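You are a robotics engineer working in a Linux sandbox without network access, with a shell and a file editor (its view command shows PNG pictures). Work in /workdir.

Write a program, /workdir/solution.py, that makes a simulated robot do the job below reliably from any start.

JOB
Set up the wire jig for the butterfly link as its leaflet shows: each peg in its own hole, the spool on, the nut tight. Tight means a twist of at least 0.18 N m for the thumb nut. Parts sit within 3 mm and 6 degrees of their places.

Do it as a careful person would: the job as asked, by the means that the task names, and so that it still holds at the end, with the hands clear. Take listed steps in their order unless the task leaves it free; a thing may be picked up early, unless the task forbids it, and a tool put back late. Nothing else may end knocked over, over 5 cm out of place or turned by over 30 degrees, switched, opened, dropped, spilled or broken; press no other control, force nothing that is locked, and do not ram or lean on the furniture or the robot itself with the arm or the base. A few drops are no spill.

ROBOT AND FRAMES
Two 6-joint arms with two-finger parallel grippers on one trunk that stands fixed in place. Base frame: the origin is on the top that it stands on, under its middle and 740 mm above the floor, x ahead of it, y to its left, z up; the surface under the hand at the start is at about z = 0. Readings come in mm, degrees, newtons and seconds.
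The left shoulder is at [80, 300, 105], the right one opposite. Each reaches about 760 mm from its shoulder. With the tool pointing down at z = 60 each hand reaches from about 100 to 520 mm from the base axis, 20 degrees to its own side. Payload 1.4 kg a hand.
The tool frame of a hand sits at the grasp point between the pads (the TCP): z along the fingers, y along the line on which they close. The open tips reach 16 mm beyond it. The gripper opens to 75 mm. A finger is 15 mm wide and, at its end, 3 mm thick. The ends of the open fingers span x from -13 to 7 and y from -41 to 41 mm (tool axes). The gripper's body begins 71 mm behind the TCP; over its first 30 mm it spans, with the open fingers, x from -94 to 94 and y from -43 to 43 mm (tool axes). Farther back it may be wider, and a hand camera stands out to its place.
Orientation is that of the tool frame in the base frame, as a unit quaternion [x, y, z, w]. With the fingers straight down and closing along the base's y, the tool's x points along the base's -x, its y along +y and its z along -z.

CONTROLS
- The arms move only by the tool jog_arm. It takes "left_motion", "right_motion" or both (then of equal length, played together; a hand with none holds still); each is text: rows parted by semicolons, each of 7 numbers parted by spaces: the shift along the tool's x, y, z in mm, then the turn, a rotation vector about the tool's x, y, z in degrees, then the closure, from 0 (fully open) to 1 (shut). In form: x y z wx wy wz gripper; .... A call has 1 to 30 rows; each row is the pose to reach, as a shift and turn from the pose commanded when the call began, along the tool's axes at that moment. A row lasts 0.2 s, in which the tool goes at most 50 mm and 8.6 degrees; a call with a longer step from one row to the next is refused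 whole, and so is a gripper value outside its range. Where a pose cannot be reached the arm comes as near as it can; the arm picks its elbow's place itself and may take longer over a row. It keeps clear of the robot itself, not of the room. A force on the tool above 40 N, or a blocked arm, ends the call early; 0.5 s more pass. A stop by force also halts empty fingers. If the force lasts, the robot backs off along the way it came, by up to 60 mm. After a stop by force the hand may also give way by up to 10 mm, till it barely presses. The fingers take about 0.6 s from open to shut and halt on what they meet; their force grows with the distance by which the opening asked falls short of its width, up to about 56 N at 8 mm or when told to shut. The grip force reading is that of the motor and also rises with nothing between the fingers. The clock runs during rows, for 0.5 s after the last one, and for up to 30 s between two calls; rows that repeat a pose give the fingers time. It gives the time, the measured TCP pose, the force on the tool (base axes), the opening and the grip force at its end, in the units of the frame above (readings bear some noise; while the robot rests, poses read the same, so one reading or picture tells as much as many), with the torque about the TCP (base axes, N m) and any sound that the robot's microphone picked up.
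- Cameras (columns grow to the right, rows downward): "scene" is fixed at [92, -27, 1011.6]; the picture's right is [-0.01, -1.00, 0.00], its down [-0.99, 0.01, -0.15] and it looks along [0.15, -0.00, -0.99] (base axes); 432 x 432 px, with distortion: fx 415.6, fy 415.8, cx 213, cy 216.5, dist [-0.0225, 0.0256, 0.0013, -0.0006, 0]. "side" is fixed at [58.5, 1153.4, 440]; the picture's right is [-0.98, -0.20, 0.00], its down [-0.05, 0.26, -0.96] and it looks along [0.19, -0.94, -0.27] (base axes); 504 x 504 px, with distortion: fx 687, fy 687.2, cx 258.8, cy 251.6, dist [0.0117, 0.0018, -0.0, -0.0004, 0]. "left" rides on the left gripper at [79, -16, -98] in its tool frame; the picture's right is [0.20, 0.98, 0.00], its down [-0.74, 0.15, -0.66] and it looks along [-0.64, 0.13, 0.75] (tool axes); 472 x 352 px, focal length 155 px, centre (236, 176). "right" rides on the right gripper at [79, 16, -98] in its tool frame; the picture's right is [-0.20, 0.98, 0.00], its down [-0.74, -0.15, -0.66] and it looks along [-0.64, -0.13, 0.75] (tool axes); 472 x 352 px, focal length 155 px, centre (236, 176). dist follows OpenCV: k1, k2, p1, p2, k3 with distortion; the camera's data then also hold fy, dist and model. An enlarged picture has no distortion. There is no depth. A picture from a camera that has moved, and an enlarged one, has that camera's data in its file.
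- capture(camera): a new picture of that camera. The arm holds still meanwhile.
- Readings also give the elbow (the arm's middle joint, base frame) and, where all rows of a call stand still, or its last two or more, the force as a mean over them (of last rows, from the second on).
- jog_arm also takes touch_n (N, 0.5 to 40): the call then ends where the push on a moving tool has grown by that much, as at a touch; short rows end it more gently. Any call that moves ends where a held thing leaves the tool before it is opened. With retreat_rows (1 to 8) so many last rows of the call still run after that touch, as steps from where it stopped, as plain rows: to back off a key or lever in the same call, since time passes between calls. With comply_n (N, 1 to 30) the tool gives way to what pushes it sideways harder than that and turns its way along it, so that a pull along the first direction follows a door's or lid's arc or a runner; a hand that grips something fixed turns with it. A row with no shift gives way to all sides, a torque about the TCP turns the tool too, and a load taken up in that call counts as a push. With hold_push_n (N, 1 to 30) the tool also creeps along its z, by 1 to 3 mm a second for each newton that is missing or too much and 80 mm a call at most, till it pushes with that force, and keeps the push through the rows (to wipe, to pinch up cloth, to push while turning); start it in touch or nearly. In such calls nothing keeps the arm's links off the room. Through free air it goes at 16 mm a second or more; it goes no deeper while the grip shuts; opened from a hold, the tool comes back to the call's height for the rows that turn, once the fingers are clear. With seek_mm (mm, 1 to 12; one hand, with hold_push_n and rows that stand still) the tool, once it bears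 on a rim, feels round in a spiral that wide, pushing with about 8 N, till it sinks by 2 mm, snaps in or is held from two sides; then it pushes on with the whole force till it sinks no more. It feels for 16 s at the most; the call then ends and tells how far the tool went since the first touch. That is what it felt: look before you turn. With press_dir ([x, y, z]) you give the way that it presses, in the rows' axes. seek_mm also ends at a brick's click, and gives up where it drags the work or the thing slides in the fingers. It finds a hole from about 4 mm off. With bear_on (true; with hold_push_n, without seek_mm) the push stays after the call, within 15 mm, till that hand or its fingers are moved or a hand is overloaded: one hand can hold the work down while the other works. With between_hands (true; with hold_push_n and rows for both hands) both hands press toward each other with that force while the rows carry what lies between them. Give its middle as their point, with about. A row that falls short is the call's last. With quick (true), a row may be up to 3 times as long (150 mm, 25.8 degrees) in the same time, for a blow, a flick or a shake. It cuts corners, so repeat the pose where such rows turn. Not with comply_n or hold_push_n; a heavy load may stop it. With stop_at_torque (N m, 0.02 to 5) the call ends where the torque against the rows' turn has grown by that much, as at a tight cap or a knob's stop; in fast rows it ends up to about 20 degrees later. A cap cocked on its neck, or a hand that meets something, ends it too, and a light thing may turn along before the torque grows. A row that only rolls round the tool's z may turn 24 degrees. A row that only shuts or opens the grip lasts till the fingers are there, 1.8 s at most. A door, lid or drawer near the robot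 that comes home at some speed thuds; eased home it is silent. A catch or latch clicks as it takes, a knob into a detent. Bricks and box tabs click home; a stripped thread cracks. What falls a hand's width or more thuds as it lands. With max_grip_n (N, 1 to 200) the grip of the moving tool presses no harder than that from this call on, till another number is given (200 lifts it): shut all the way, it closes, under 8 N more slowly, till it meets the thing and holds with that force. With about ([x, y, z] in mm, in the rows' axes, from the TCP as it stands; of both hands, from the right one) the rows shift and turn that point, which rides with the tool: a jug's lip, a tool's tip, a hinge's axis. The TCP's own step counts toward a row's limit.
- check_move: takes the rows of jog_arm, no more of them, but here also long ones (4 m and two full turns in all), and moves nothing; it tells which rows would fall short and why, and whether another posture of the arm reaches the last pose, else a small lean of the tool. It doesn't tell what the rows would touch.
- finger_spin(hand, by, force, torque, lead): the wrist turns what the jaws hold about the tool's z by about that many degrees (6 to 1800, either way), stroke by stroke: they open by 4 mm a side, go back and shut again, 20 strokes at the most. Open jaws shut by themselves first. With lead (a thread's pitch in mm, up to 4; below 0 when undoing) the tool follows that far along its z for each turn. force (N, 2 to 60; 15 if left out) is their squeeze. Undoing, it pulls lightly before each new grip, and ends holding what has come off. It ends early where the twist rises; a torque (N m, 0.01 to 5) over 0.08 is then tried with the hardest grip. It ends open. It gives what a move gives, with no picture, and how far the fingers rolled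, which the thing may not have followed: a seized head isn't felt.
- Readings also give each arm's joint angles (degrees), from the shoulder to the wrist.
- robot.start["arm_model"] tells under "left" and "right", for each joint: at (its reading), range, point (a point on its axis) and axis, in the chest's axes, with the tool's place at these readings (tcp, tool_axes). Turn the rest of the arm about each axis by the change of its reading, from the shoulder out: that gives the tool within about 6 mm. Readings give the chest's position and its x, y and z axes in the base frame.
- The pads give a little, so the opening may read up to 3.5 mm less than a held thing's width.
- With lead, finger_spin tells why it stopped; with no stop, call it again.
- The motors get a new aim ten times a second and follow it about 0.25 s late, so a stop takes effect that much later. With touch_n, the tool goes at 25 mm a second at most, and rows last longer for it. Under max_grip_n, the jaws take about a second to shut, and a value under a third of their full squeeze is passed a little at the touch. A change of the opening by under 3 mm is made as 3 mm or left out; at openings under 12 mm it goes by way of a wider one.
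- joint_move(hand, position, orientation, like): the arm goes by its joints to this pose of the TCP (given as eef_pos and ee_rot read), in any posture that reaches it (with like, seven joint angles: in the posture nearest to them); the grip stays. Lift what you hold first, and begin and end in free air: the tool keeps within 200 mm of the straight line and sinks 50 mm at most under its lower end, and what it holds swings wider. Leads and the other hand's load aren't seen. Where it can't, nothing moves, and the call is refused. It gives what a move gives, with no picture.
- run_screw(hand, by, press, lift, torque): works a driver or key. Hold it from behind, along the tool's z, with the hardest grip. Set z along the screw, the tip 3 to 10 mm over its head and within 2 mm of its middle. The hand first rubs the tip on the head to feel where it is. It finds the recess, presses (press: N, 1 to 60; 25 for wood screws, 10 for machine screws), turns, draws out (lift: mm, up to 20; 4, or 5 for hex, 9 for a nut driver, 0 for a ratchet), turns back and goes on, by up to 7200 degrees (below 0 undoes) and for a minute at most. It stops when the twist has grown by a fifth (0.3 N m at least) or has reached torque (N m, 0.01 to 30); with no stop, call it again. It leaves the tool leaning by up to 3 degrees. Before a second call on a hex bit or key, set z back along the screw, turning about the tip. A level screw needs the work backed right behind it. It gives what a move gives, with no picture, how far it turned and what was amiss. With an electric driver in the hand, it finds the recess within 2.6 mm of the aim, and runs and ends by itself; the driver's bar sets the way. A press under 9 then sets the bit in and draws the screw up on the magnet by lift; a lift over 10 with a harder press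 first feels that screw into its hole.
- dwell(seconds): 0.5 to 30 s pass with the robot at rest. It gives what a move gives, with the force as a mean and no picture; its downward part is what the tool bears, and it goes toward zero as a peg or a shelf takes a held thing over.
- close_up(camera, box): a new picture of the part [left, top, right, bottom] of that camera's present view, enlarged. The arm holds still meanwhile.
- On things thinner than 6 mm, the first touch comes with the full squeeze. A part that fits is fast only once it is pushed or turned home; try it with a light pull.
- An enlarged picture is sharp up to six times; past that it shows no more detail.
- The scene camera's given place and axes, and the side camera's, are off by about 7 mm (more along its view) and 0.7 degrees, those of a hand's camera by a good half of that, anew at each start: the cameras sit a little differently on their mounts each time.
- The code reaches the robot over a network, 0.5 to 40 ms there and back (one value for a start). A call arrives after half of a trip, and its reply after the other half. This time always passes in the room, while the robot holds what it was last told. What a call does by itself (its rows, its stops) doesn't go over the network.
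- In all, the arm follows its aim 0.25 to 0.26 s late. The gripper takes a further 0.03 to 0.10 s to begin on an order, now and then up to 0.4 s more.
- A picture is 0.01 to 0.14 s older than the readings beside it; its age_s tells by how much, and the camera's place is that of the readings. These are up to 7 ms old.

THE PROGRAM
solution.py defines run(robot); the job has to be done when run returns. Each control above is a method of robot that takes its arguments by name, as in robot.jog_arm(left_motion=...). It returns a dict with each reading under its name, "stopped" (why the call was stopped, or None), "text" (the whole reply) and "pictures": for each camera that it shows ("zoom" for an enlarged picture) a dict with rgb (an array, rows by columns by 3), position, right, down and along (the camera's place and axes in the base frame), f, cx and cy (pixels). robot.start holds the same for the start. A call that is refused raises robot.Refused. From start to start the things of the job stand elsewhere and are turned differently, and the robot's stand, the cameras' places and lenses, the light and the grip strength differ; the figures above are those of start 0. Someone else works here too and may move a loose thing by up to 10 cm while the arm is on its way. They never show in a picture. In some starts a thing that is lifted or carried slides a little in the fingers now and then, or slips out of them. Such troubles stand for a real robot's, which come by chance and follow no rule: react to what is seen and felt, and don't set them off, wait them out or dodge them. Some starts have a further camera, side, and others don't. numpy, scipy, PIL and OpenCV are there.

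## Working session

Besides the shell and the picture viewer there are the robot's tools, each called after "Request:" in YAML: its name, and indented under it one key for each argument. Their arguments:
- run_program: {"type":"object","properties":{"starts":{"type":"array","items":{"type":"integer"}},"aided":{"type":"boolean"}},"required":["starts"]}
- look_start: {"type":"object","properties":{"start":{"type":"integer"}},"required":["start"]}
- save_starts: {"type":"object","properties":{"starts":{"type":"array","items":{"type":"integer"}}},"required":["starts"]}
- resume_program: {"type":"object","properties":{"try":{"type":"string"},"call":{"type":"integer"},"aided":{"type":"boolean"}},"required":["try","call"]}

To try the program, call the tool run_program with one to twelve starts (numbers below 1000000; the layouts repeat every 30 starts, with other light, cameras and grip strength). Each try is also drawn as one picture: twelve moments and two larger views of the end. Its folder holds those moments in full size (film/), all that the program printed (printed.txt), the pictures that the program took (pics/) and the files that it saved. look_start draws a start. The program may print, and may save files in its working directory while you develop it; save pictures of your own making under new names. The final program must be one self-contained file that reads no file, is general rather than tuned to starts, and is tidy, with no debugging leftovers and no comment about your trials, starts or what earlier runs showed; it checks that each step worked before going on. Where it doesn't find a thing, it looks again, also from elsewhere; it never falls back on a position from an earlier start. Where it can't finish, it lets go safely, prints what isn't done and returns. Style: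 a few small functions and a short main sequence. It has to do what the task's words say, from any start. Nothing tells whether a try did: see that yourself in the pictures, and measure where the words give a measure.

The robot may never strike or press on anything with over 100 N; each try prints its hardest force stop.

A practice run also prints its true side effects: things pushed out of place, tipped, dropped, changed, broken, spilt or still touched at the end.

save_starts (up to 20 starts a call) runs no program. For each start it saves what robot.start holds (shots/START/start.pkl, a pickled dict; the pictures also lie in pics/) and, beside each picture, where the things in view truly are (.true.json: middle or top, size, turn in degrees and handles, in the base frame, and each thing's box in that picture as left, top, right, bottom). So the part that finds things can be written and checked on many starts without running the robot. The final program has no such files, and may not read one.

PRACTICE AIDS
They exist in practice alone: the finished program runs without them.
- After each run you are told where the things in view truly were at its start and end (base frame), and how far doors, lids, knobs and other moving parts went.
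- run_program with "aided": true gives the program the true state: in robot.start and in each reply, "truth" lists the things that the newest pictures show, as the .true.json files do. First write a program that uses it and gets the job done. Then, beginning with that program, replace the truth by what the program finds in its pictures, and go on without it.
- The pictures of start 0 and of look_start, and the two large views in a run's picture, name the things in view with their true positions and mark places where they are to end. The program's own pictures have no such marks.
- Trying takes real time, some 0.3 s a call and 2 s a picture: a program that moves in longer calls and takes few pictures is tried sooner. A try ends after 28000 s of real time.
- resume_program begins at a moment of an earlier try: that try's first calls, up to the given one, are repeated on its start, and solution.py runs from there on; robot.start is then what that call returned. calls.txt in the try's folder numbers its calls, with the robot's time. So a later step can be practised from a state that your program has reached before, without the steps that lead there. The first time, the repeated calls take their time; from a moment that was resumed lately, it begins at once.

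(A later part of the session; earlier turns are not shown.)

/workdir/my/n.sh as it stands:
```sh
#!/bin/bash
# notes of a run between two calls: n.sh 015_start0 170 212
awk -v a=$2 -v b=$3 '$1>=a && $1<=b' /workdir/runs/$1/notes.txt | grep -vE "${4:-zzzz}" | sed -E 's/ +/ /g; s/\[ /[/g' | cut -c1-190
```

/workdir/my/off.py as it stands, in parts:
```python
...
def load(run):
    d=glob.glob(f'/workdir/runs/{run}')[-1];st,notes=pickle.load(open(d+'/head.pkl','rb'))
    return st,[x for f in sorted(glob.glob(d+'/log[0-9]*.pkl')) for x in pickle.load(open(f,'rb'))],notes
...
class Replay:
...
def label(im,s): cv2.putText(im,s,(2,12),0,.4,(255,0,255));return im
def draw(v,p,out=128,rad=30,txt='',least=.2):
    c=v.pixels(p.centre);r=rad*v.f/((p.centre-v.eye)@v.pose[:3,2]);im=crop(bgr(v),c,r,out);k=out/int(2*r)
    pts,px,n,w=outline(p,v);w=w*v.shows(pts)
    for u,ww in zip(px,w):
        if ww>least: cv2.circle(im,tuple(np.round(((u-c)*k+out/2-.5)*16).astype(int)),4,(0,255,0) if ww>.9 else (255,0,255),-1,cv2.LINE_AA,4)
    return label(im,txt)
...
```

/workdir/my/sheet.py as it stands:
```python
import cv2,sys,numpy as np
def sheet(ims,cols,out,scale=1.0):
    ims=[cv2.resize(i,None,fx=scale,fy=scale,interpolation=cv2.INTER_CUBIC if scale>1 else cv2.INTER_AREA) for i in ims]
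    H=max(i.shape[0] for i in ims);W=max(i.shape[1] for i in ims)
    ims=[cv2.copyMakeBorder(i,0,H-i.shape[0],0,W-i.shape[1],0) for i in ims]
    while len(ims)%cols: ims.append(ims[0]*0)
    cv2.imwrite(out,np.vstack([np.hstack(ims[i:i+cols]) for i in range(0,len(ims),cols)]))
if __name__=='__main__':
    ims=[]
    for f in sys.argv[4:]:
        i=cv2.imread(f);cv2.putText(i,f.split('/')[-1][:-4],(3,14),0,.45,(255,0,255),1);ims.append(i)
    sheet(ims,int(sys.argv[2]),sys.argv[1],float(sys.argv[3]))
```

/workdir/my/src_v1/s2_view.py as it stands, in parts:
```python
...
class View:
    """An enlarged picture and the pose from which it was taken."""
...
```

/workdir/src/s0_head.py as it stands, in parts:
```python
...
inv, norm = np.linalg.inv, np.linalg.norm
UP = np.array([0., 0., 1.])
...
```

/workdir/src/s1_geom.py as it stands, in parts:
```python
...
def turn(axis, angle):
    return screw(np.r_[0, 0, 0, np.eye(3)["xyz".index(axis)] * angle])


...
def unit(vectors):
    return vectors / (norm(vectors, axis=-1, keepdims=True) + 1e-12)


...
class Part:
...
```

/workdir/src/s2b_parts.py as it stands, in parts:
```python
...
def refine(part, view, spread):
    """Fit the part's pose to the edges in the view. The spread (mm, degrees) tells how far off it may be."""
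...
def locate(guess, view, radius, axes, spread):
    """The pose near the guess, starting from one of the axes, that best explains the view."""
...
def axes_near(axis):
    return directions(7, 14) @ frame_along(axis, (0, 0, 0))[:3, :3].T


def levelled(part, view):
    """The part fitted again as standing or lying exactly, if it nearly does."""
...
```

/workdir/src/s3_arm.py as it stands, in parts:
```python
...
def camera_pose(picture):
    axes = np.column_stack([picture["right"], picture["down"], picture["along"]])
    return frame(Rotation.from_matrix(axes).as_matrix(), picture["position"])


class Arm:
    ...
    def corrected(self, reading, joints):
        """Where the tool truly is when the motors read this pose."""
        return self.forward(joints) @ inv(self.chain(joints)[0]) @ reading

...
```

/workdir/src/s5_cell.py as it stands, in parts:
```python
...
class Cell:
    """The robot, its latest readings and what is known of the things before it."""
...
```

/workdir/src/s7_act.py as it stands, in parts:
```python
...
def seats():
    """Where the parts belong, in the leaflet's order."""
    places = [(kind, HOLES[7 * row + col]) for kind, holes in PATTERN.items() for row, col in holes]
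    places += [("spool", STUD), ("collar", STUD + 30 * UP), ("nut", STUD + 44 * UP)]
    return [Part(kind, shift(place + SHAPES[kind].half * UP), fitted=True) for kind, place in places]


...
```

View /workdir/runs/015_start0/shots0.jpg

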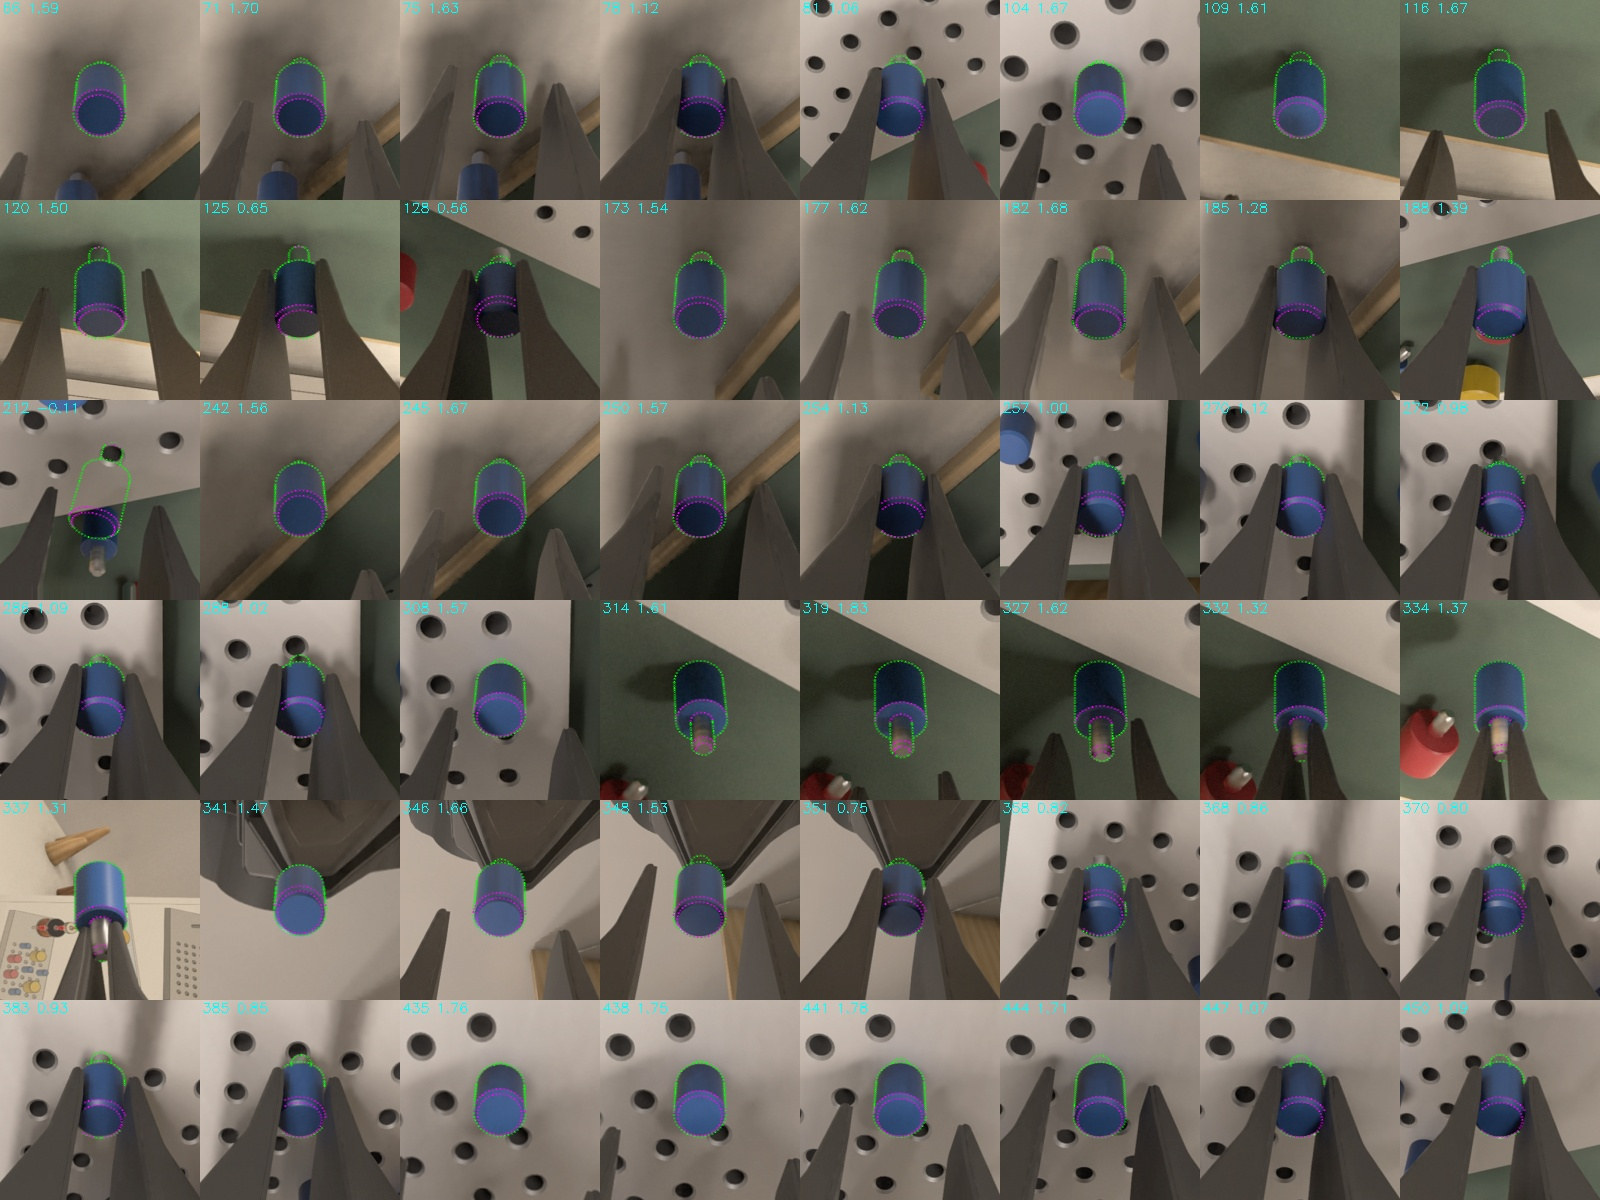

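```bash
cd /workdir && cat > my/t4.py <<'EOF'
exec(open('/workdir/my/off.py').read())
ims=[]
for d in sorted(glob.glob('runs/015*')):
    st,log,notes=load(d[5:])
    for i,(n,k,r) in enumerate(log):
        if 'seek_mm' in k:
            t0=[x[2]['time'] for x in log[:i] if 'time' in x[2]][-1]
            print(d[9:],i+1,round(r['time']-t0,1),[l for l in r['text'].split('\n') if not l.startswith(('left_','right_','chest','time','left joints','right joints'))])
    for i,n in notes:
        if "holes are not" in n and 'TROUBLE' in n:
            im=log[i-1][2]['pictures']['zoom']['rgb'][...,::-1].copy();ims.append(label(im,f'{d} {i}'))
ims+=[ims[0]*0]*(-len(ims)%3)
cv2.imwrite('my/a.jpg',np.vstack([np.hstack(ims[i:i+3]) for i in range(0,len(ims),3)]))
EOF
python3 my/t4.py | cut -c1-250; my/n.sh 015_start1 300 347 survey;  my/n.sh 015_start2 400 447 survey; my/n.sh 015_start6 368 386 survey
```

```text
start0 269 16.8 ['the left tool went since the first touch: [-0.2, -0.2, 0.0]']
start0 285 17.3 ['the left tool went since the first touch: [-0.2, -0.3, 0.0]']
start0 367 17.5 ['the left tool went since the first touch: [0.1, 0.0, 0.0]']
start0 382 16.7 ['the left tool went since the first touch: [0.0, -0.2, 0.0]']
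start0 574 2.6 ['the left tool went since the first touch: [2.2, -2.0, -11.0]', 'stops so far: 1, the hardest at 40 N', 'stopped in row 3 (left hand): it sank and bears again, or is held from two sides; the commanded pose is now the measured one']
start0 700 18.3 ['the left tool went since the first touch: [0.3, -0.1, 0.0]', 'stops so far: 1, the hardest at 40 N']
start1 206 17.1 ['the left tool went since the first touch: [0.2, -0.2, -0.1]']
start1 467 12.5 ['the right tool went since the first touch: [3.2, 0.6, -10.2]', 'stops so far: 1, the hardest at 44 N', 'stopped in row 3 (right hand): it sank and bears again, or is held from two sides; the commanded pose is now the measured one']
start3 392 17.2 ['the right tool went since the first touch: [0.2, 0.0, 0.0]']
start6 708 16.7 ['the right tool went since the first touch: [0.0, -0.2, 0.1]', 'stops so far: 1, the hardest at 41 N']
start7 218 16.8 ['the right tool went since the first touch: [0.2, 0.1, -0.1]']
300 sight yellow [-70.56 139.71 23. ] raw 21.47 moved [-1.44 -1.16 -0. ] tilt 89.88 turned 5.49 score 1.84
304 sight yellow [-70.82 138.96 23. ] raw 21.02 moved [-0.26 -0.75 0. ] tilt 89.89 turned 0.28 score 1.81
307 TROUBLE stopped in row 1 (left hand): the held thing left the tool; the commanded pose is now the measured one
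312 jig moved [0.01 -0.02 0. 0. 0. 0. ]
331 plan yellow [-69.2 144.73 23. ] 90 left cost 9.17 1.17 hold [18.42 0. 12.5 ] [1. -0. -0.] open 19.00 [38.84 44.24 53.44 79.92 89.72 -63.5 ]
335 sight yellow [-70.61 144.52 23. ] raw 21.28 moved [-1.41 -0.21 -0. ] tilt 89.90 turned 5.71 score 1.78
339 sight yellow [-70.65 143.67 23. ] raw 21.18 moved [-0.05 -0.85 0. ] tilt 89.83 turned 0.38 score 1.83
345 sight yellow [-71.99 142.57 12. ] raw 12.88 moved [-1.33 -1.09 -11. ] tilt 89.71 turned 0.73 score 1.73
347 TROUBLE stopped in row 3 (left hand): the force on the tool passed its limit at 44 N (the readings are from after the stop); the commanded pose is now the measured one
400 down [1.67 -1.31 8.3 ] lag 4.22 [0.11 -0.09 13. ]
401 home [1.56 -1.22 0.79] [1.04 -0.97 6.5 ]
404 jig 26 [0.36 -1.44 0.07 0.06 -0.01 0.3 ]
405 SEATED yellow [0.11 0.14 0.41] 0.11 1.74
405 plan yellow [208.42 -136.7 13. ] 90 right cost 8.31 0.31 hold [18.42 0. 12.5 ] [1. -0. -0.] open 19.00 [71.57 -16.46 131.65 63.13 91.24 -38.47]
408 sight yellow [211.27 -137.24 13. ] raw 11.52 moved [2.85 -0.54 -0. ] tilt 89.85 turned 7.65 score 1.55
412 sight yellow [211.17 -137.41 13. ] raw 12.33 moved [-0.11 -0.16 0. ] tilt 90.09 turned 0.48 score 1.68
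414 TROUBLE stopped in row 2 (right hand): the force on the tool passed its limit at 47 N (the readings are from after the stop); the commanded pose is now the measured one
419 jig moved [0.01 0.06 0. 0. 0. 0. ]
438 plan yellow [209.35 -137.41 13. ] 90 right cost 8.31 0.31 hold [18.42 -0. 12.5 ] [1. -0. -0.] open 19.00 [71.75 -16.72 131.83 63.2 91.24 -38.29]
442 sight yellow [212.13 -136.73 13. ] raw 11.34 moved [2.78 0.68 0. ] tilt 89.94 turned 7.33 score 1.54
445 sight yellow [212.44 -137.7 13. ] raw 11.95 moved [0.31 -0.97 0. ] tilt 90.10 turned 0.22 score 1.63
447 TROUBLE stopped in row 2 (right hand): the force on the tool passed its limit at 48 N (the readings are from after the stop); the commanded pose is now the measured one
368 sight blue [65.18 116.2 17. ] raw 17.90 moved [1. 0.29 -0. ] tilt 89.94 turned 0.31 score 1.69
374 sight blue [65.39 116.06 17. ] raw 17.26 moved [0.2 -0.14 0. ] tilt 89.98 turned 0.19 score 1.26
375 closing [-0.04 -0.04 0.06] [0.94 -0.01 -0.33]
377 held [5.81 0.08 15.05] raw [6.37 -0.03 14.18] moved [3.99 0.08 -0.77] axis [0.69 -0.02 -0.72] turned 27.31 score 1.14 open 12.60
381 held [3.39 0.31 15.63] raw [4.29 0.14 14.27] moved [-2.42 0.23 0.58] axis [0.94 -0. -0.34] turned 26.75 score 1.40 open 12.60
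386 TROUBLE stopped in row 3 (left hand): the force on the tool passed its limit at 41 N (the readings are from after the stop); the commanded pose is now the measured one
386 lay [-65. 110. 17.] [-0.87 0.5 0. ] 0.82
```

View /workdir/my/a.jpg

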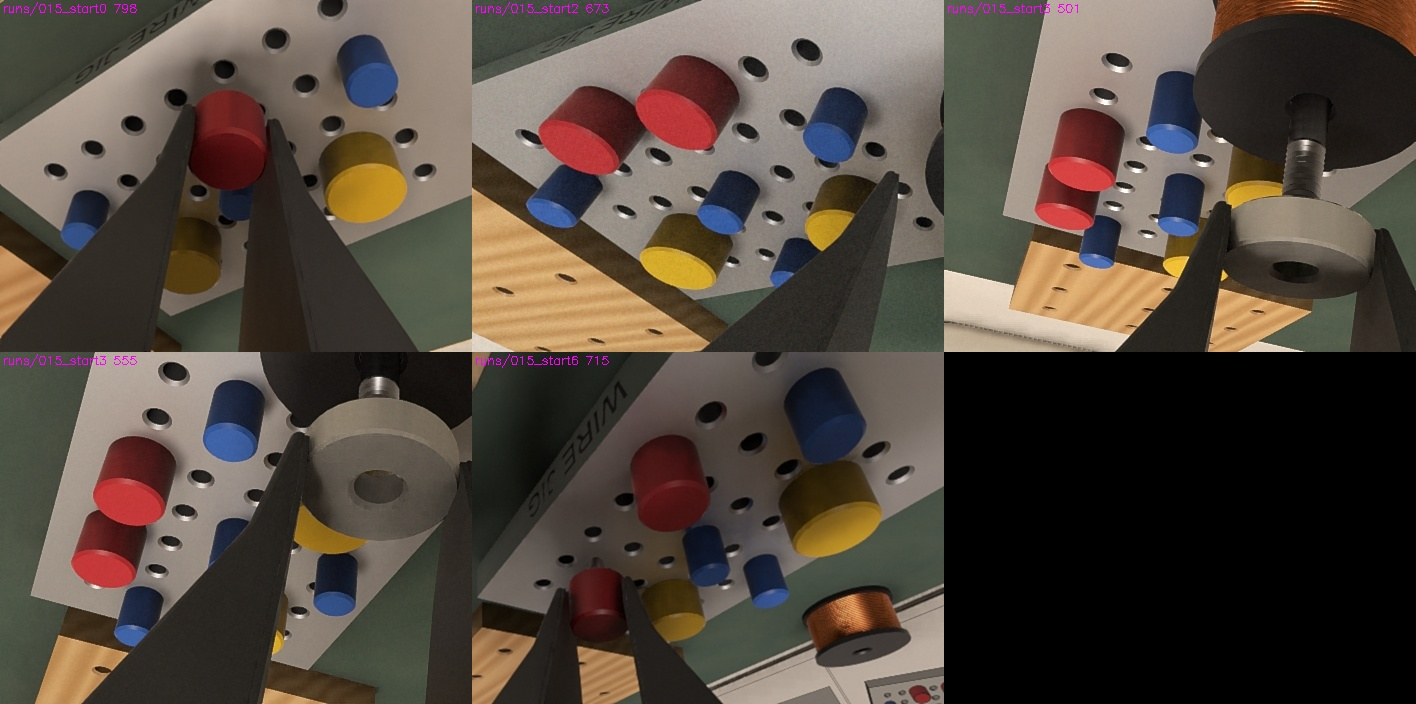

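```bash
cd /workdir && cat > my/t4.py <<'EOF'
import re,glob,sys,numpy as np
for d in sorted(glob.glob(f'runs/{sys.argv[1]}*')):
    prev='';kind='';n=0
    for l in open(d+'/notes.txt'):
        w=l.split()
        if len(w)<2: continue
        if w[1]=='plan': kind=w[2]
        if w[1]=='held':
            v=[float(x) for x in re.findall(r'-?\d+\.?\d*',l)];n+=1
            mv=np.array(v[7:10]);t=v[13]
            if np.linalg.norm(mv)>(2.5 if prev=='closing' else .8) or t>2.5 or v[14]<.7: print(d[9:],w[0],kind,prev,'at',v[1:4],'mv',mv,'turn',t,'sc',v[14])
        prev=w[1]
    print(d,n)
EOF
python3 my/t4.py 015
```

```text
start0 125 blue closing at [-1.99, 0.02, 11.38] mv [-2.76  0.02  0.16] turn 0.18 sc 0.65
start0 128 blue held at [-1.88, -0.26, 11.56] mv [ 0.11 -0.28  0.18] turn 12.17 sc 0.56
start0 257 blue held at [-0.45, 0.18, 11.84] mv [0.05 0.02 0.32] turn 8.25 sc 1.0
start0 270 blue seek at [-0.46, 0.14, 11.53] mv [-0.02 -0.04 -0.31] turn 7.56 sc 1.12
start0 272 blue held at [-0.46, 0.13, 11.79] mv [ 0.01 -0.01  0.26] turn 7.33 sc 0.98
start0 286 blue seek at [-0.46, 0.13, 11.53] mv [-0.01  0.01 -0.26] turn 7.18 sc 1.09
start0 351 blue closing at [0.52, -0.48, 12.14] mv [-0.03 -0.48 -0.15] turn 3.75 sc 0.75
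start0 358 blue held at [0.48, -0.64, 12.02] mv [-0.04 -0.16 -0.12] turn 6.49 sc 0.82
start0 368 blue seek at [0.46, -0.66, 11.53] mv [-0.01 -0.02 -0.49] turn 13.51 sc 0.86
start0 370 blue held at [0.52, -0.46, 11.98] mv [0.06 0.19 0.45] turn 13.66 sc 0.8
start0 383 blue seek at [0.47, -0.65, 11.54] mv [-0.05 -0.18 -0.44] turn 13.95 sc 0.93
start0 385 blue held at [0.47, -0.67, 11.66] mv [-0.   -0.02  0.12] turn 3.54 sc 0.85
start0 492 blue closing at [18.05, -0.23, 12.0] mv [-0.39 -0.23 -0.03] turn 12.03 sc 1.56
start0 513 blue closing at [0.73, 0.07, 12.39] mv [-0.05  0.07 -0.07] turn 7.32 sc 0.98
start0 519 blue held at [0.71, 0.09, 12.13] mv [-0.02  0.01 -0.26] turn 8.28 sc 1.03
start0 681 yellow closing at [0.43, -0.21, 13.01] mv [ 0.06 -0.21  0.46] turn 3.8 sc 1.02
runs/015_start0 59
start1 76 blue closing at [1.13, -0.09, 12.01] mv [-0.23 -0.09 -0.02] turn 6.26 sc 1.02
start1 79 blue held at [1.06, 0.06, 11.69] mv [-0.06  0.15 -0.32] turn 6.26 sc 1.12
start1 192 blue closing at [0.18, -0.5, 10.46] mv [ 0.6  -0.5  -0.04] turn 5.03 sc 0.74
start1 195 blue held at [0.19, -0.46, 10.5] mv [0.01 0.04 0.03] turn 5.28 sc 0.88
start1 389 yellow closing at [18.36, -0.05, 11.84] mv [-0.65 -0.05 -0.04] turn 3.41 sc 1.62
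start1 539 red closing at [-2.75, -0.42, 11.33] mv [-3.58 -0.42 -0.28] turn 0.85 sc 1.31
start1 635 spool held at [1.12, 0.08, 13.22] mv [ 0.39 -0.05  1.49] turn 0.13 sc 1.98
runs/015_start1 33
start2 113 blue closing at [0.95, -0.01, 11.74] mv [-0.47 -0.01 -0.04] turn 6.32 sc 1.03
start2 116 blue held at [0.88, 0.22, 11.41] mv [-0.07  0.22 -0.33] turn 6.75 sc 1.09
start2 244 blue closing at [0.46, -0.46, 11.65] mv [ 0.4  -0.46 -0.08] turn 12.32 sc 1.13
start2 248 blue held at [2.18, -0.87, 14.3] mv [ 1.72 -0.4   2.65] turn 38.1 sc 1.47
start2 334 blue closing at [-0.55, 0.08, 12.45] mv [-1.09  0.08 -0.05] turn 5.63 sc 0.94
runs/015_start2 32
start3 589 collar closing at [-1.45, -0.34, 16.36] mv [-2.57 -0.34  0.19] turn 0.12 sc 1.09
start3 639 nut closing at [1.46, -0.65, 13.39] mv [ 0.92 -0.65 -0.33] turn 37.68 sc 1.46
runs/015_start3 29
runs/015_start5 6
start6 270 blue closing at [0.75, 0.12, 12.45] mv [-0.21  0.12 -0.16] turn 5.27 sc 1.1
start6 275 blue held at [0.7, 0.01, 12.18] mv [-0.04 -0.11 -0.27] turn 5.44 sc 1.27
start6 329 blue closing at [0.82, 0.13, 11.77] mv [ 0.51  0.13 -0.  ] turn 7.1 sc 1.12
start6 334 blue held at [0.81, 0.14, 11.49] mv [-0.02  0.   -0.27] turn 7.74 sc 1.09
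start6 377 blue closing at [5.81, 0.08, 15.05] mv [ 3.99  0.08 -0.77] turn 27.31 sc 1.14
start6 381 blue held at [3.39, 0.31, 15.63] mv [-2.42  0.23  0.58] turn 26.75 sc 1.4
start6 457 blue closing at [1.19, -0.02, 11.88] mv [ 0.2  -0.02  0.03] turn 6.08 sc 1.04
start6 463 blue held at [3.11, -0.84, 25.4] mv [ 1.92 -0.82 13.52] turn 5.47 sc 0.58
start6 525 blue closing at [0.74, -0.21, 11.51] mv [-0.19 -0.21 -0.22] turn 6.42 sc 1.11
start6 530 blue held at [0.66, -0.0, 11.08] mv [-0.07  0.21 -0.42] turn 7.23 sc 1.21
start6 691 red closing at [1.41, 0.19, 11.46] mv [ 0.54  0.19 -0.11] turn 29.93 sc 0.59
start6 694 red held at [1.37, 0.1, 9.83] mv [-0.04 -0.09 -1.63] turn 13.77 sc 0.77
start6 709 red so at [1.67, 0.63, 12.12] mv [0.3  0.53 2.29] turn 2.79 sc 0.79
start6 711 red held at [1.34, 0.53, 10.16] mv [-0.33 -0.1  -1.96] turn 20.03 sc 0.86
runs/015_start6 49
start7 77 blue closing at [0.28, 0.83, 12.15] mv [-0.01  0.83 -0.02] turn 6.24 sc 1.16
start7 201 blue closing at [1.37, 0.23, 11.46] mv [ 0.23  0.23 -0.01] turn 13.88 sc 0.77
start7 204 blue held at [1.33, 0.38, 11.15] mv [-0.05  0.15 -0.31] turn 14.24 sc 0.95
start7 424 spool held at [1.94, -0.26, 12.78] mv [0.17 0.1  1.04] turn 0.3 sc 1.75
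runs/015_start7 24
start9 156 blue closing at [-1.42, 0.71, 12.09] mv [-3.49  0.71 -0.25] turn 0.48 sc 1.16
start9 238 blue closing at [0.76, 0.3, 12.52] mv [-0.33  0.3   0.26] turn 6.86 sc 0.93
start9 365 blue closing at [-0.06, 0.06, 11.1] mv [-0.73  0.06 -0.25] turn 7.31 sc 0.94
start9 370 blue held at [-0.12, -0.13, 10.71] mv [-0.06 -0.19 -0.39] turn 7.58 sc 0.98
runs/015_start9 35
```

```bash
cd /workdir && cat > my/mk.py <<'EOF'
# collect in-hand and jig views of runs into a dataset
exec(open('/workdir/my/off.py').read())
import types
held=[];jig=[]
for d in sorted(glob.glob(f'runs/{sys.argv[1]}*')):
    rb=Replay(d[5:]);pts=pickle.load(open(d+'/points.pkl','rb'));prev=''
    for i,n in rb.notes:
        w=n.split()[0]
        isj=(w=='jig' and 'moved' not in n) or ('TROUBLE' in n and 'holes are not' in n)
        if w=='held' or isj:
            nm,k,r=rb.log[i-1];side=k['camera'];v,h=pts[i-1]['arms'][side=='right']
            cell=Cell(rb);cell.state=[x[2] for x in rb.log[:i] if 'left_eef_pos' in x[2]][-1];vars(cell).update(pts[i-1]['cell']);a=cell.arms[side=='right'];vars(a).update(v)
            pic=r['pictures']['zoom']
            if isj: jig.append(dict(run=d[9:],i=i,pic=pic,pose=a.local@a.corrected(camera_pose(pic)@inv(a.mount),a.joints)@a.lens,lens=a.lens,opening=a.opening,held=h,parts=pts[i-1]['parts']))
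            else: held.append(dict(run=d[9:],i=i,pic=pic,lens=a.lens,opening=a.opening,held=h,first=prev=='closing',pose=a.lens))
        prev=w
pickle.dump(held,open(f'/tmp/held{sys.argv[1]}.pkl','wb'));pickle.dump(jig,open(f'/tmp/jig{sys.argv[1]}.pkl','wb'));print(len(held),len(jig))
EOF
cat >> my/off.py <<'EOF'
def mkview(e):
    import types
    v=View(e['pic'],e['pose']);v.arm=types.SimpleNamespace(lens=e['lens'],opening=e['opening']);return v
def grid(ims,n,f):
    ims=ims+[ims[0]*0]*(-len(ims)%n);cv2.imwrite(f,np.vstack([np.hstack(ims[i:i+n]) for i in range(0,len(ims),n)]))
EOF
python3 my/mk.py 015; cat > my/t5.py <<'EOF'
exec(open('/workdir/my/off.py').read())
H=pickle.load(open('/tmp/held015.pkl','rb'));ims=[]
want={('start0',128),('start0',257),('start1',76),('start2',113),('start7',201),('start2',244),('start2',248),('start6',691),('start3',639),('start9',365)}
for e in H:
    if e['first']: p0=Part(*e['held'])
    if (e['run'],e['i']) in want:
        v=mkview(e);res=[]
        for ang in range(-42,43,6):
            ax=turn('y',ang)[:3,:3]@unit(p0.axis*[1,0,1]);p=locate(p0,v,8,[ax],[2,2,2,1,1,1]);q=refine(p,v,[.01]*6);res.append((p,q.score))
        print(e['run'],e['i'],' '.join(f'{p.score*100:3.0f}' for p,s in res));print('          ',' '.join(f'{s*100:3.0f}' for p,s in res))
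        v.rgb=255*(v.rgb/255)**.65
        ims+=[draw(v,res[7][0],320,26,f"{e['run']} {e['i']}",least=9),draw(v,res[7][0],320,26)]
grid(ims[0:10:2]+ims[1:10:2]+ims[10::2]+ims[11::2],5,'my/a.jpg')
EOF
python3 my/t5.py
```

```text
267 299Traceback (most recent call last):
  File "/workdir/my/t5.py", line 9, in <module>
    ax=turn('y',ang)[:3,:3]@unit(p0.axis*[1,0,1]);p=locate(p0,v,8,[ax],[2,2,2,1,1,1]);q=refine(p,v,[.01]*6);res.append((p,q.score))
                                                    ~~~~~~^^^^^^^^^^^^^^^^^^^^^^^^^^^
  File "/workdir/solution.py", line 538, in locate
    found.append(refine(Part(guess.kind, frame_along(axes[i], centre)), view, spread))
                 ~~~~~~^^^^^^^^^^^^^^^^^^^^^^^^^^^^^^^^^^^^^^^^^^^^^^^^^^^^^^^^^^^^^^
  File "/workdir/solution.py", line 518, in refine
    weights, scale = weights * view.shows(points), view.f / ((part.centre - view.eye) @ view.pose[:3, 2])
                               ~~~~~~~~~~^^^^^^^^
  File "/workdir/solution.py", line 238, in shows
    depth = np.abs(y) - self.opening / 2
                        ^^^^^^^^^^^^
AttributeError: 'View' object has no attribute 'opening'
```

View /workdir/my/a.jpg

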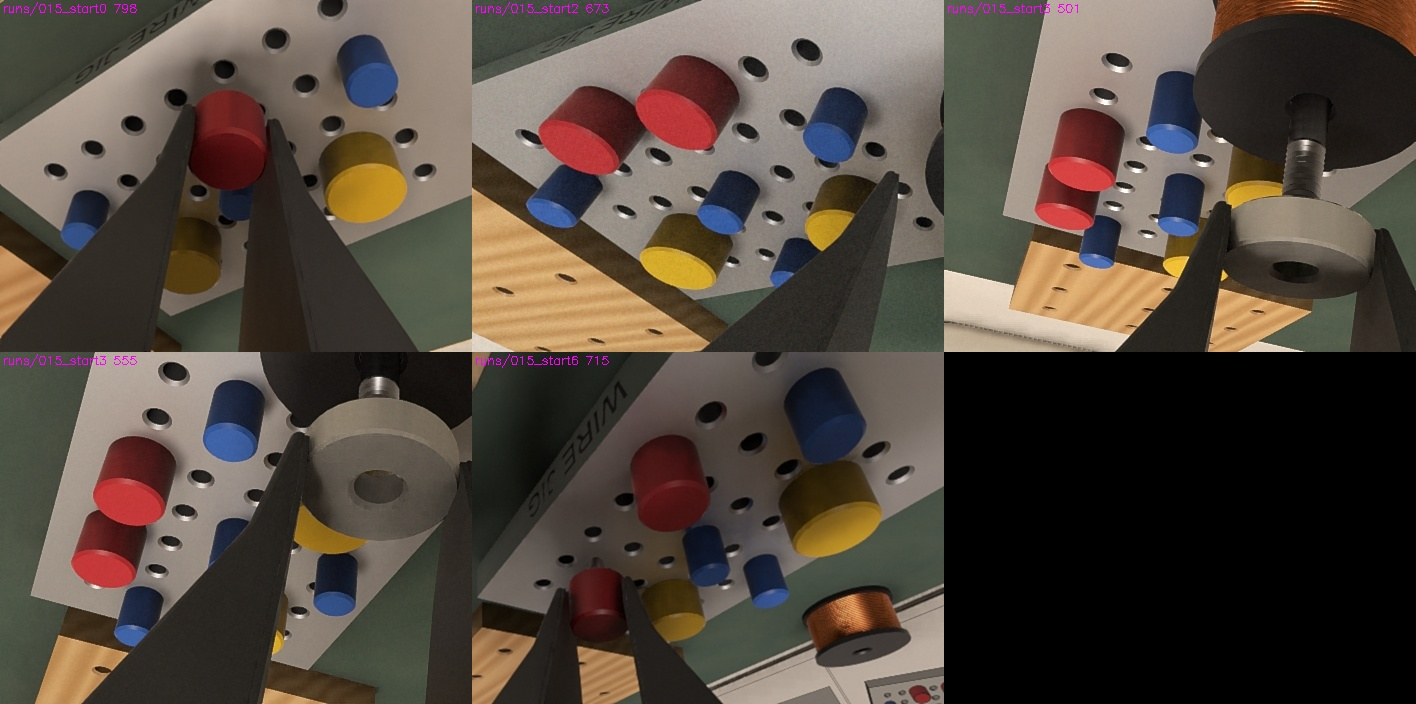

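```bash
cd /workdir && sed -i "s/opening=e\['opening'\]);return v/opening=e['opening']);v.opening=e['opening'];return v/" my/off.py && python3 my/t5.py
```

```text
start0 128  48  38  38  51  54  54  57  35  34  33  30  31  29  24  18
            10   9   4   4   6  10  16  -4  -4  -4  -4  -0  -3  -4  -8
start0 257  73  58  63  60  72  95 100  98  65  51  41  40  41  41  40
            14   5   9   2   5  13  16  27   4  -1  -4  -1  -1  -0  -5
start1 76  75  76  69  60  63  85 103 101  89  65  56  41  34  29  32
            20  19  18   8  10  12  21  25  16   5   3  -1  -5  -7  -1
start2 113  73  72  74  63  71  96 102 100  85  69  61  51  43  42  34
            11  17  11   8   9  15  18  23  13   2   3  -0   0  -2  -7
start2 244  35  42  46  49  55  58  81  98 111  91  81  80  73  72  70
            -7  -4  -3  -2  -1  -2   1  14  15   1  -0   1   1   3   4
start2 248  56  58  59  60  58  61  64  70  49  55  71  80  95 125 129
            -3  -2  -3  -4  -3  -3  -1   4  -5  -6  -2  -2   4  16  25
start3 639  63  61  65  74  76  77  82  80  79  74  68  82 105 150 124
           -12 -14 -13 -14  -4 -11 -13 -10  -8  -5  -7  -4   2  42  38
start6 691  55  58  60  52  49  38  43  76  52  49  34  22  17  14  12
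            -1   1   1   2   3   2   8  33  11   2  -7  -9 -14 -13 -13
start7 201  69  49  46  60  74  72  70  68  58  42  36  26  30  28  24
            16   5   3   3  10  16  22  24  14   2   3  -2  -5 -10 -10
start9 365  70  58  54  55  48  75  94  90  73  76  61  50  45  42  43
            15  16  14   6  -1  10  19  17   3  10   1  -3  -2  -1  -4
```

View /workdir/my/a.jpg

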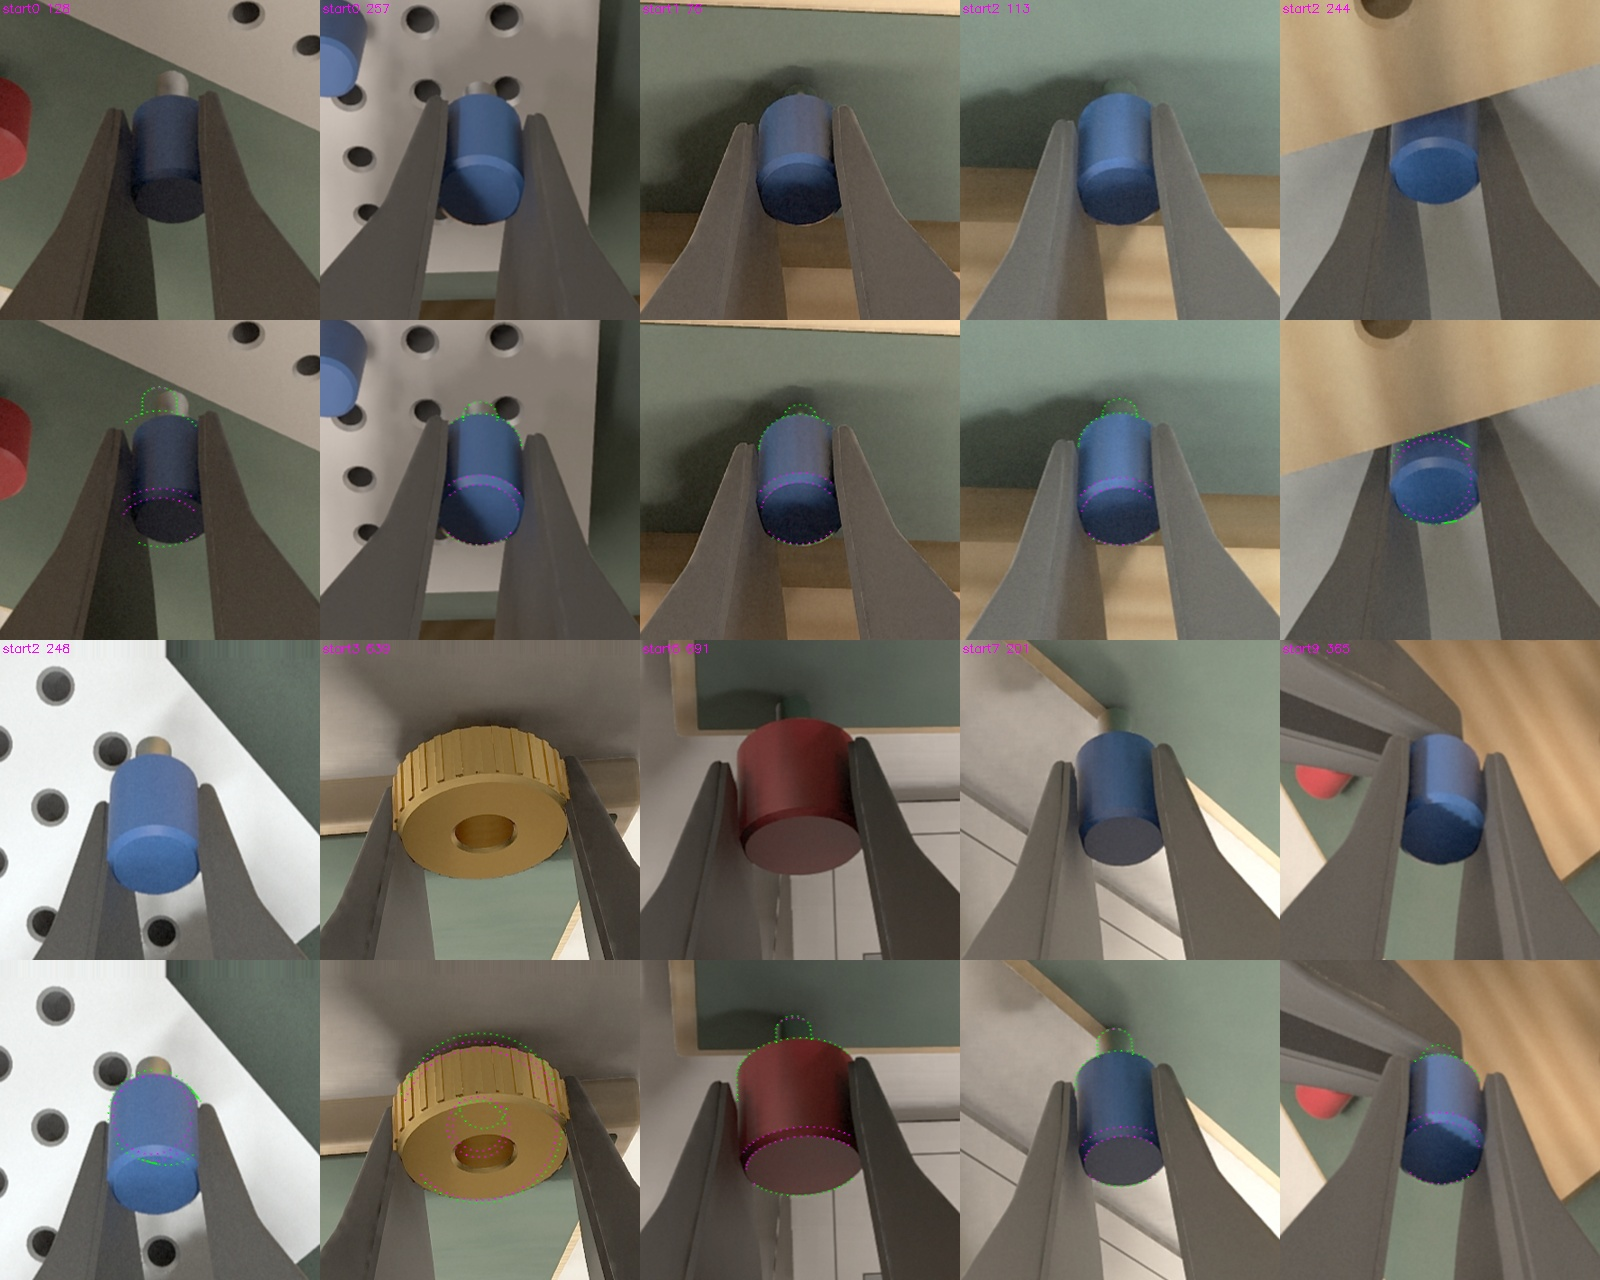

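```bash
cd /workdir && cat >> my/off.py <<'EOF'
def at(rb,pts,i):
    """cell just before call i (1-based)"""
    cell=Cell(rb);cell.state=([rb.start]+[x[2] for x in rb.log[:i-1] if 'left_eef_pos' in x[2]])[-1];d=pts[i-1]
    vars(cell).update(d['cell']);cell.parts=[Part(*p) for p in d['parts']]
    for a,(v,h) in zip(cell.arms,d['arms']): vars(a).update(v);a.held=h and Part(*h)
    return cell
def view_at(rb,pts,i):
    cell=at(rb,pts,i);nm,k,r=rb.log[i-1];pic=r['pictures']['zoom']
    if k['camera']=='scene': return cell,View(pic,cell.scene_pose)
    a=cell.arms[k['camera']=='right'];return cell,View(pic,a.local@a.corrected(camera_pose(pic)@inv(a.mount),a.joints)@a.lens,a)
def opened(run):
    d=glob.glob(f'/workdir/runs/{run}')[-1];return Replay(run),pickle.load(open(d+'/points.pkl','rb'))
EOF
cat > my/t6.py <<'EOF'
exec(open('/workdir/my/off.py').read())
for d in sorted(glob.glob('runs/015*')):
    rb,pts=opened(d[5:]);out=[]
    for i,n in rb.notes:
        if n.startswith('SEATED') and float(n.split()[-1])>1:
            cell,v=view_at(rb,pts,i);k=sum(p.fitted for p in cell.parts)
            if k>9: continue
            seat=seats()[k];s=locate(seat,v,10,axes_near(UP),[3]*6);s2=levelled(s,v)
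            out.append(f"{seat.kind[0]}{v.arm.name[0]} {(s2.centre-seat.centre)[2]:.1f}")
    print(d[9:],' '.join(out))
EOF
python3 my/t6.py; my/n.sh 015_start3 545 600 "survey|down"; my/n.sh 015_start3 622 640 "survey|down"; my/n.sh 015_start0 905 925
```

```text
start0 bl -1.8 bl -1.4 bl -1.6 bl -2.3 yl -1.3 yl -0.9 rl -1.6 rr -1.0 sl -0.6 cl 0.4
start1 br -0.9 br -1.1 br -0.6 bl -1.8 yr -0.8 yr -0.7 rr -0.9 rl -1.8 sl -1.0 cl -0.2
start2 br -1.5 br -1.5 br -1.2 bl -1.0 yr -1.0 yl -0.9 rr -1.7 rl -1.5 sl 0.4 cl 1.0
start3 br -0.8 br -0.7 br -0.8 br -1.0 yr -0.9 yr -0.7 rr -0.9 rr -1.1 sr 1.0 cr 0.7
start5 br -1.2 bl -1.9 br -1.2
start6 bl -1.7 bl -1.0 bl -2.4 br -1.7 yl -0.9 yr -1.1 rl -1.9 rr -1.3 sl -0.8 cl 0.4
start7 bl -2.0 bl -1.6 br -1.1 br -1.2 yr -0.8 yr -0.9 rr -0.9 rr -1.4 sl 1.6 cl -0.1
start9 bl -1.8 bl -1.8 bl -1.8 bl -1.3 yl -0.9 yl -1.0 rl -1.5 rl -1.3 sl -0.3 cl 0.4
549 jig 11 [0.11 1.7 -3.24 -0.03 0.03 -0.12]
555 TROUBLE the jig's holes are not to be seen
560 jig moved [-0.22 -0.17 0. 0. 0. 0.01]
572 plan collar [-36.41 27.43 32.5 ] 0 right cost 7.19 4.12 hold [1.19 0. 15.94] [-0.17 -0. -0.98] open 43.00 [49.01 20.6 87.11 69.88 78.82 -83.89]
576 sight collar [-38.57 25.73 32.5 ] raw 33.40 moved [-2.15 -1.7 0. ] tilt 0.08 turned 0.08 score 1.87
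581 sight collar [-37.56 25.73 32.5 ] raw 33.11 moved [1.01 -0. 0. ] tilt 0.12 turned 0.05 score 1.72
587 sight collar [-37.66 25.5 32.5 ] raw 32.81 moved [-0.09 -0.23 0. ] tilt 0.13 turned 0.02 score 1.47
587 closing [-0.07 -0.55 0.23] [-0.18 -0. -0.98]
589 held [-1.45 -0.34 16.36] raw [0.58 -0.01 13.49] moved [-2.57 -0.34 0.19] axis [-0.18 0. -0.98] turned 0.12 score 1.09 open 28.70
592 held [-1.44 -0.36 16.4 ] raw [0.56 -0.04 13.58] moved [0.01 -0.02 0.04] axis [-0.18 0. -0.98] turned 0.02 score 1.42 open 28.70
598 jig 18 [0.75 -3.11 1.74 -0.2 0.17 0.07]
625 sight nut [-234.62 -95.38 16.5 ] raw 20.11 moved [0.87 0.62 1. ] tilt 58.12 turned 3.15 score 2.03
634 sight nut [-232.9 -94.19 16. ] raw 17.81 moved [1.72 1.19 -0.5 ] tilt 57.29 turned 0.98 score 1.86
637 closing [0.05 0.41 1.72] [0.34 -0.01 -0.94]
639 held [1.46 -0.65 13.39] raw [5.35 0.01 7.84] moved [0.92 -0.65 -0.33] axis [-0.31 0.01 -0.95] turned 37.68 score 1.46 open 24.50
640 lay [40. 110. 19.5] [0. 0. 1.] 0.33
906 plan red [-155. 50. 20.] 90 left cost 8.79 0.79 hold [18.42 -0. 12.5 ] [1. -0. -0.] open 19.00 [0.78 11.67 103.76 67.61 89.93 86.81]
910 sight red [-158.96 49.03 14.94] raw 14.94 moved [-3.96 -0.97 -5.06] tilt 90.08 turned 1.65 score 1.70
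914 sight red [-156.28 49.55 20. ] raw 15.43 moved [2.68 0.52 5.06] tilt 90.14 turned 0.29 score 1.76
921 sight red [-155.49 49.45 20. ] raw 15.38 moved [0.78 -0.09 0. ] tilt 90.14 turned 0.12 score 1.72
924 closing [-0.65 2.83 0.02] [1. -0. -0.]
925 TROUBLE the red is not in the fingers
```

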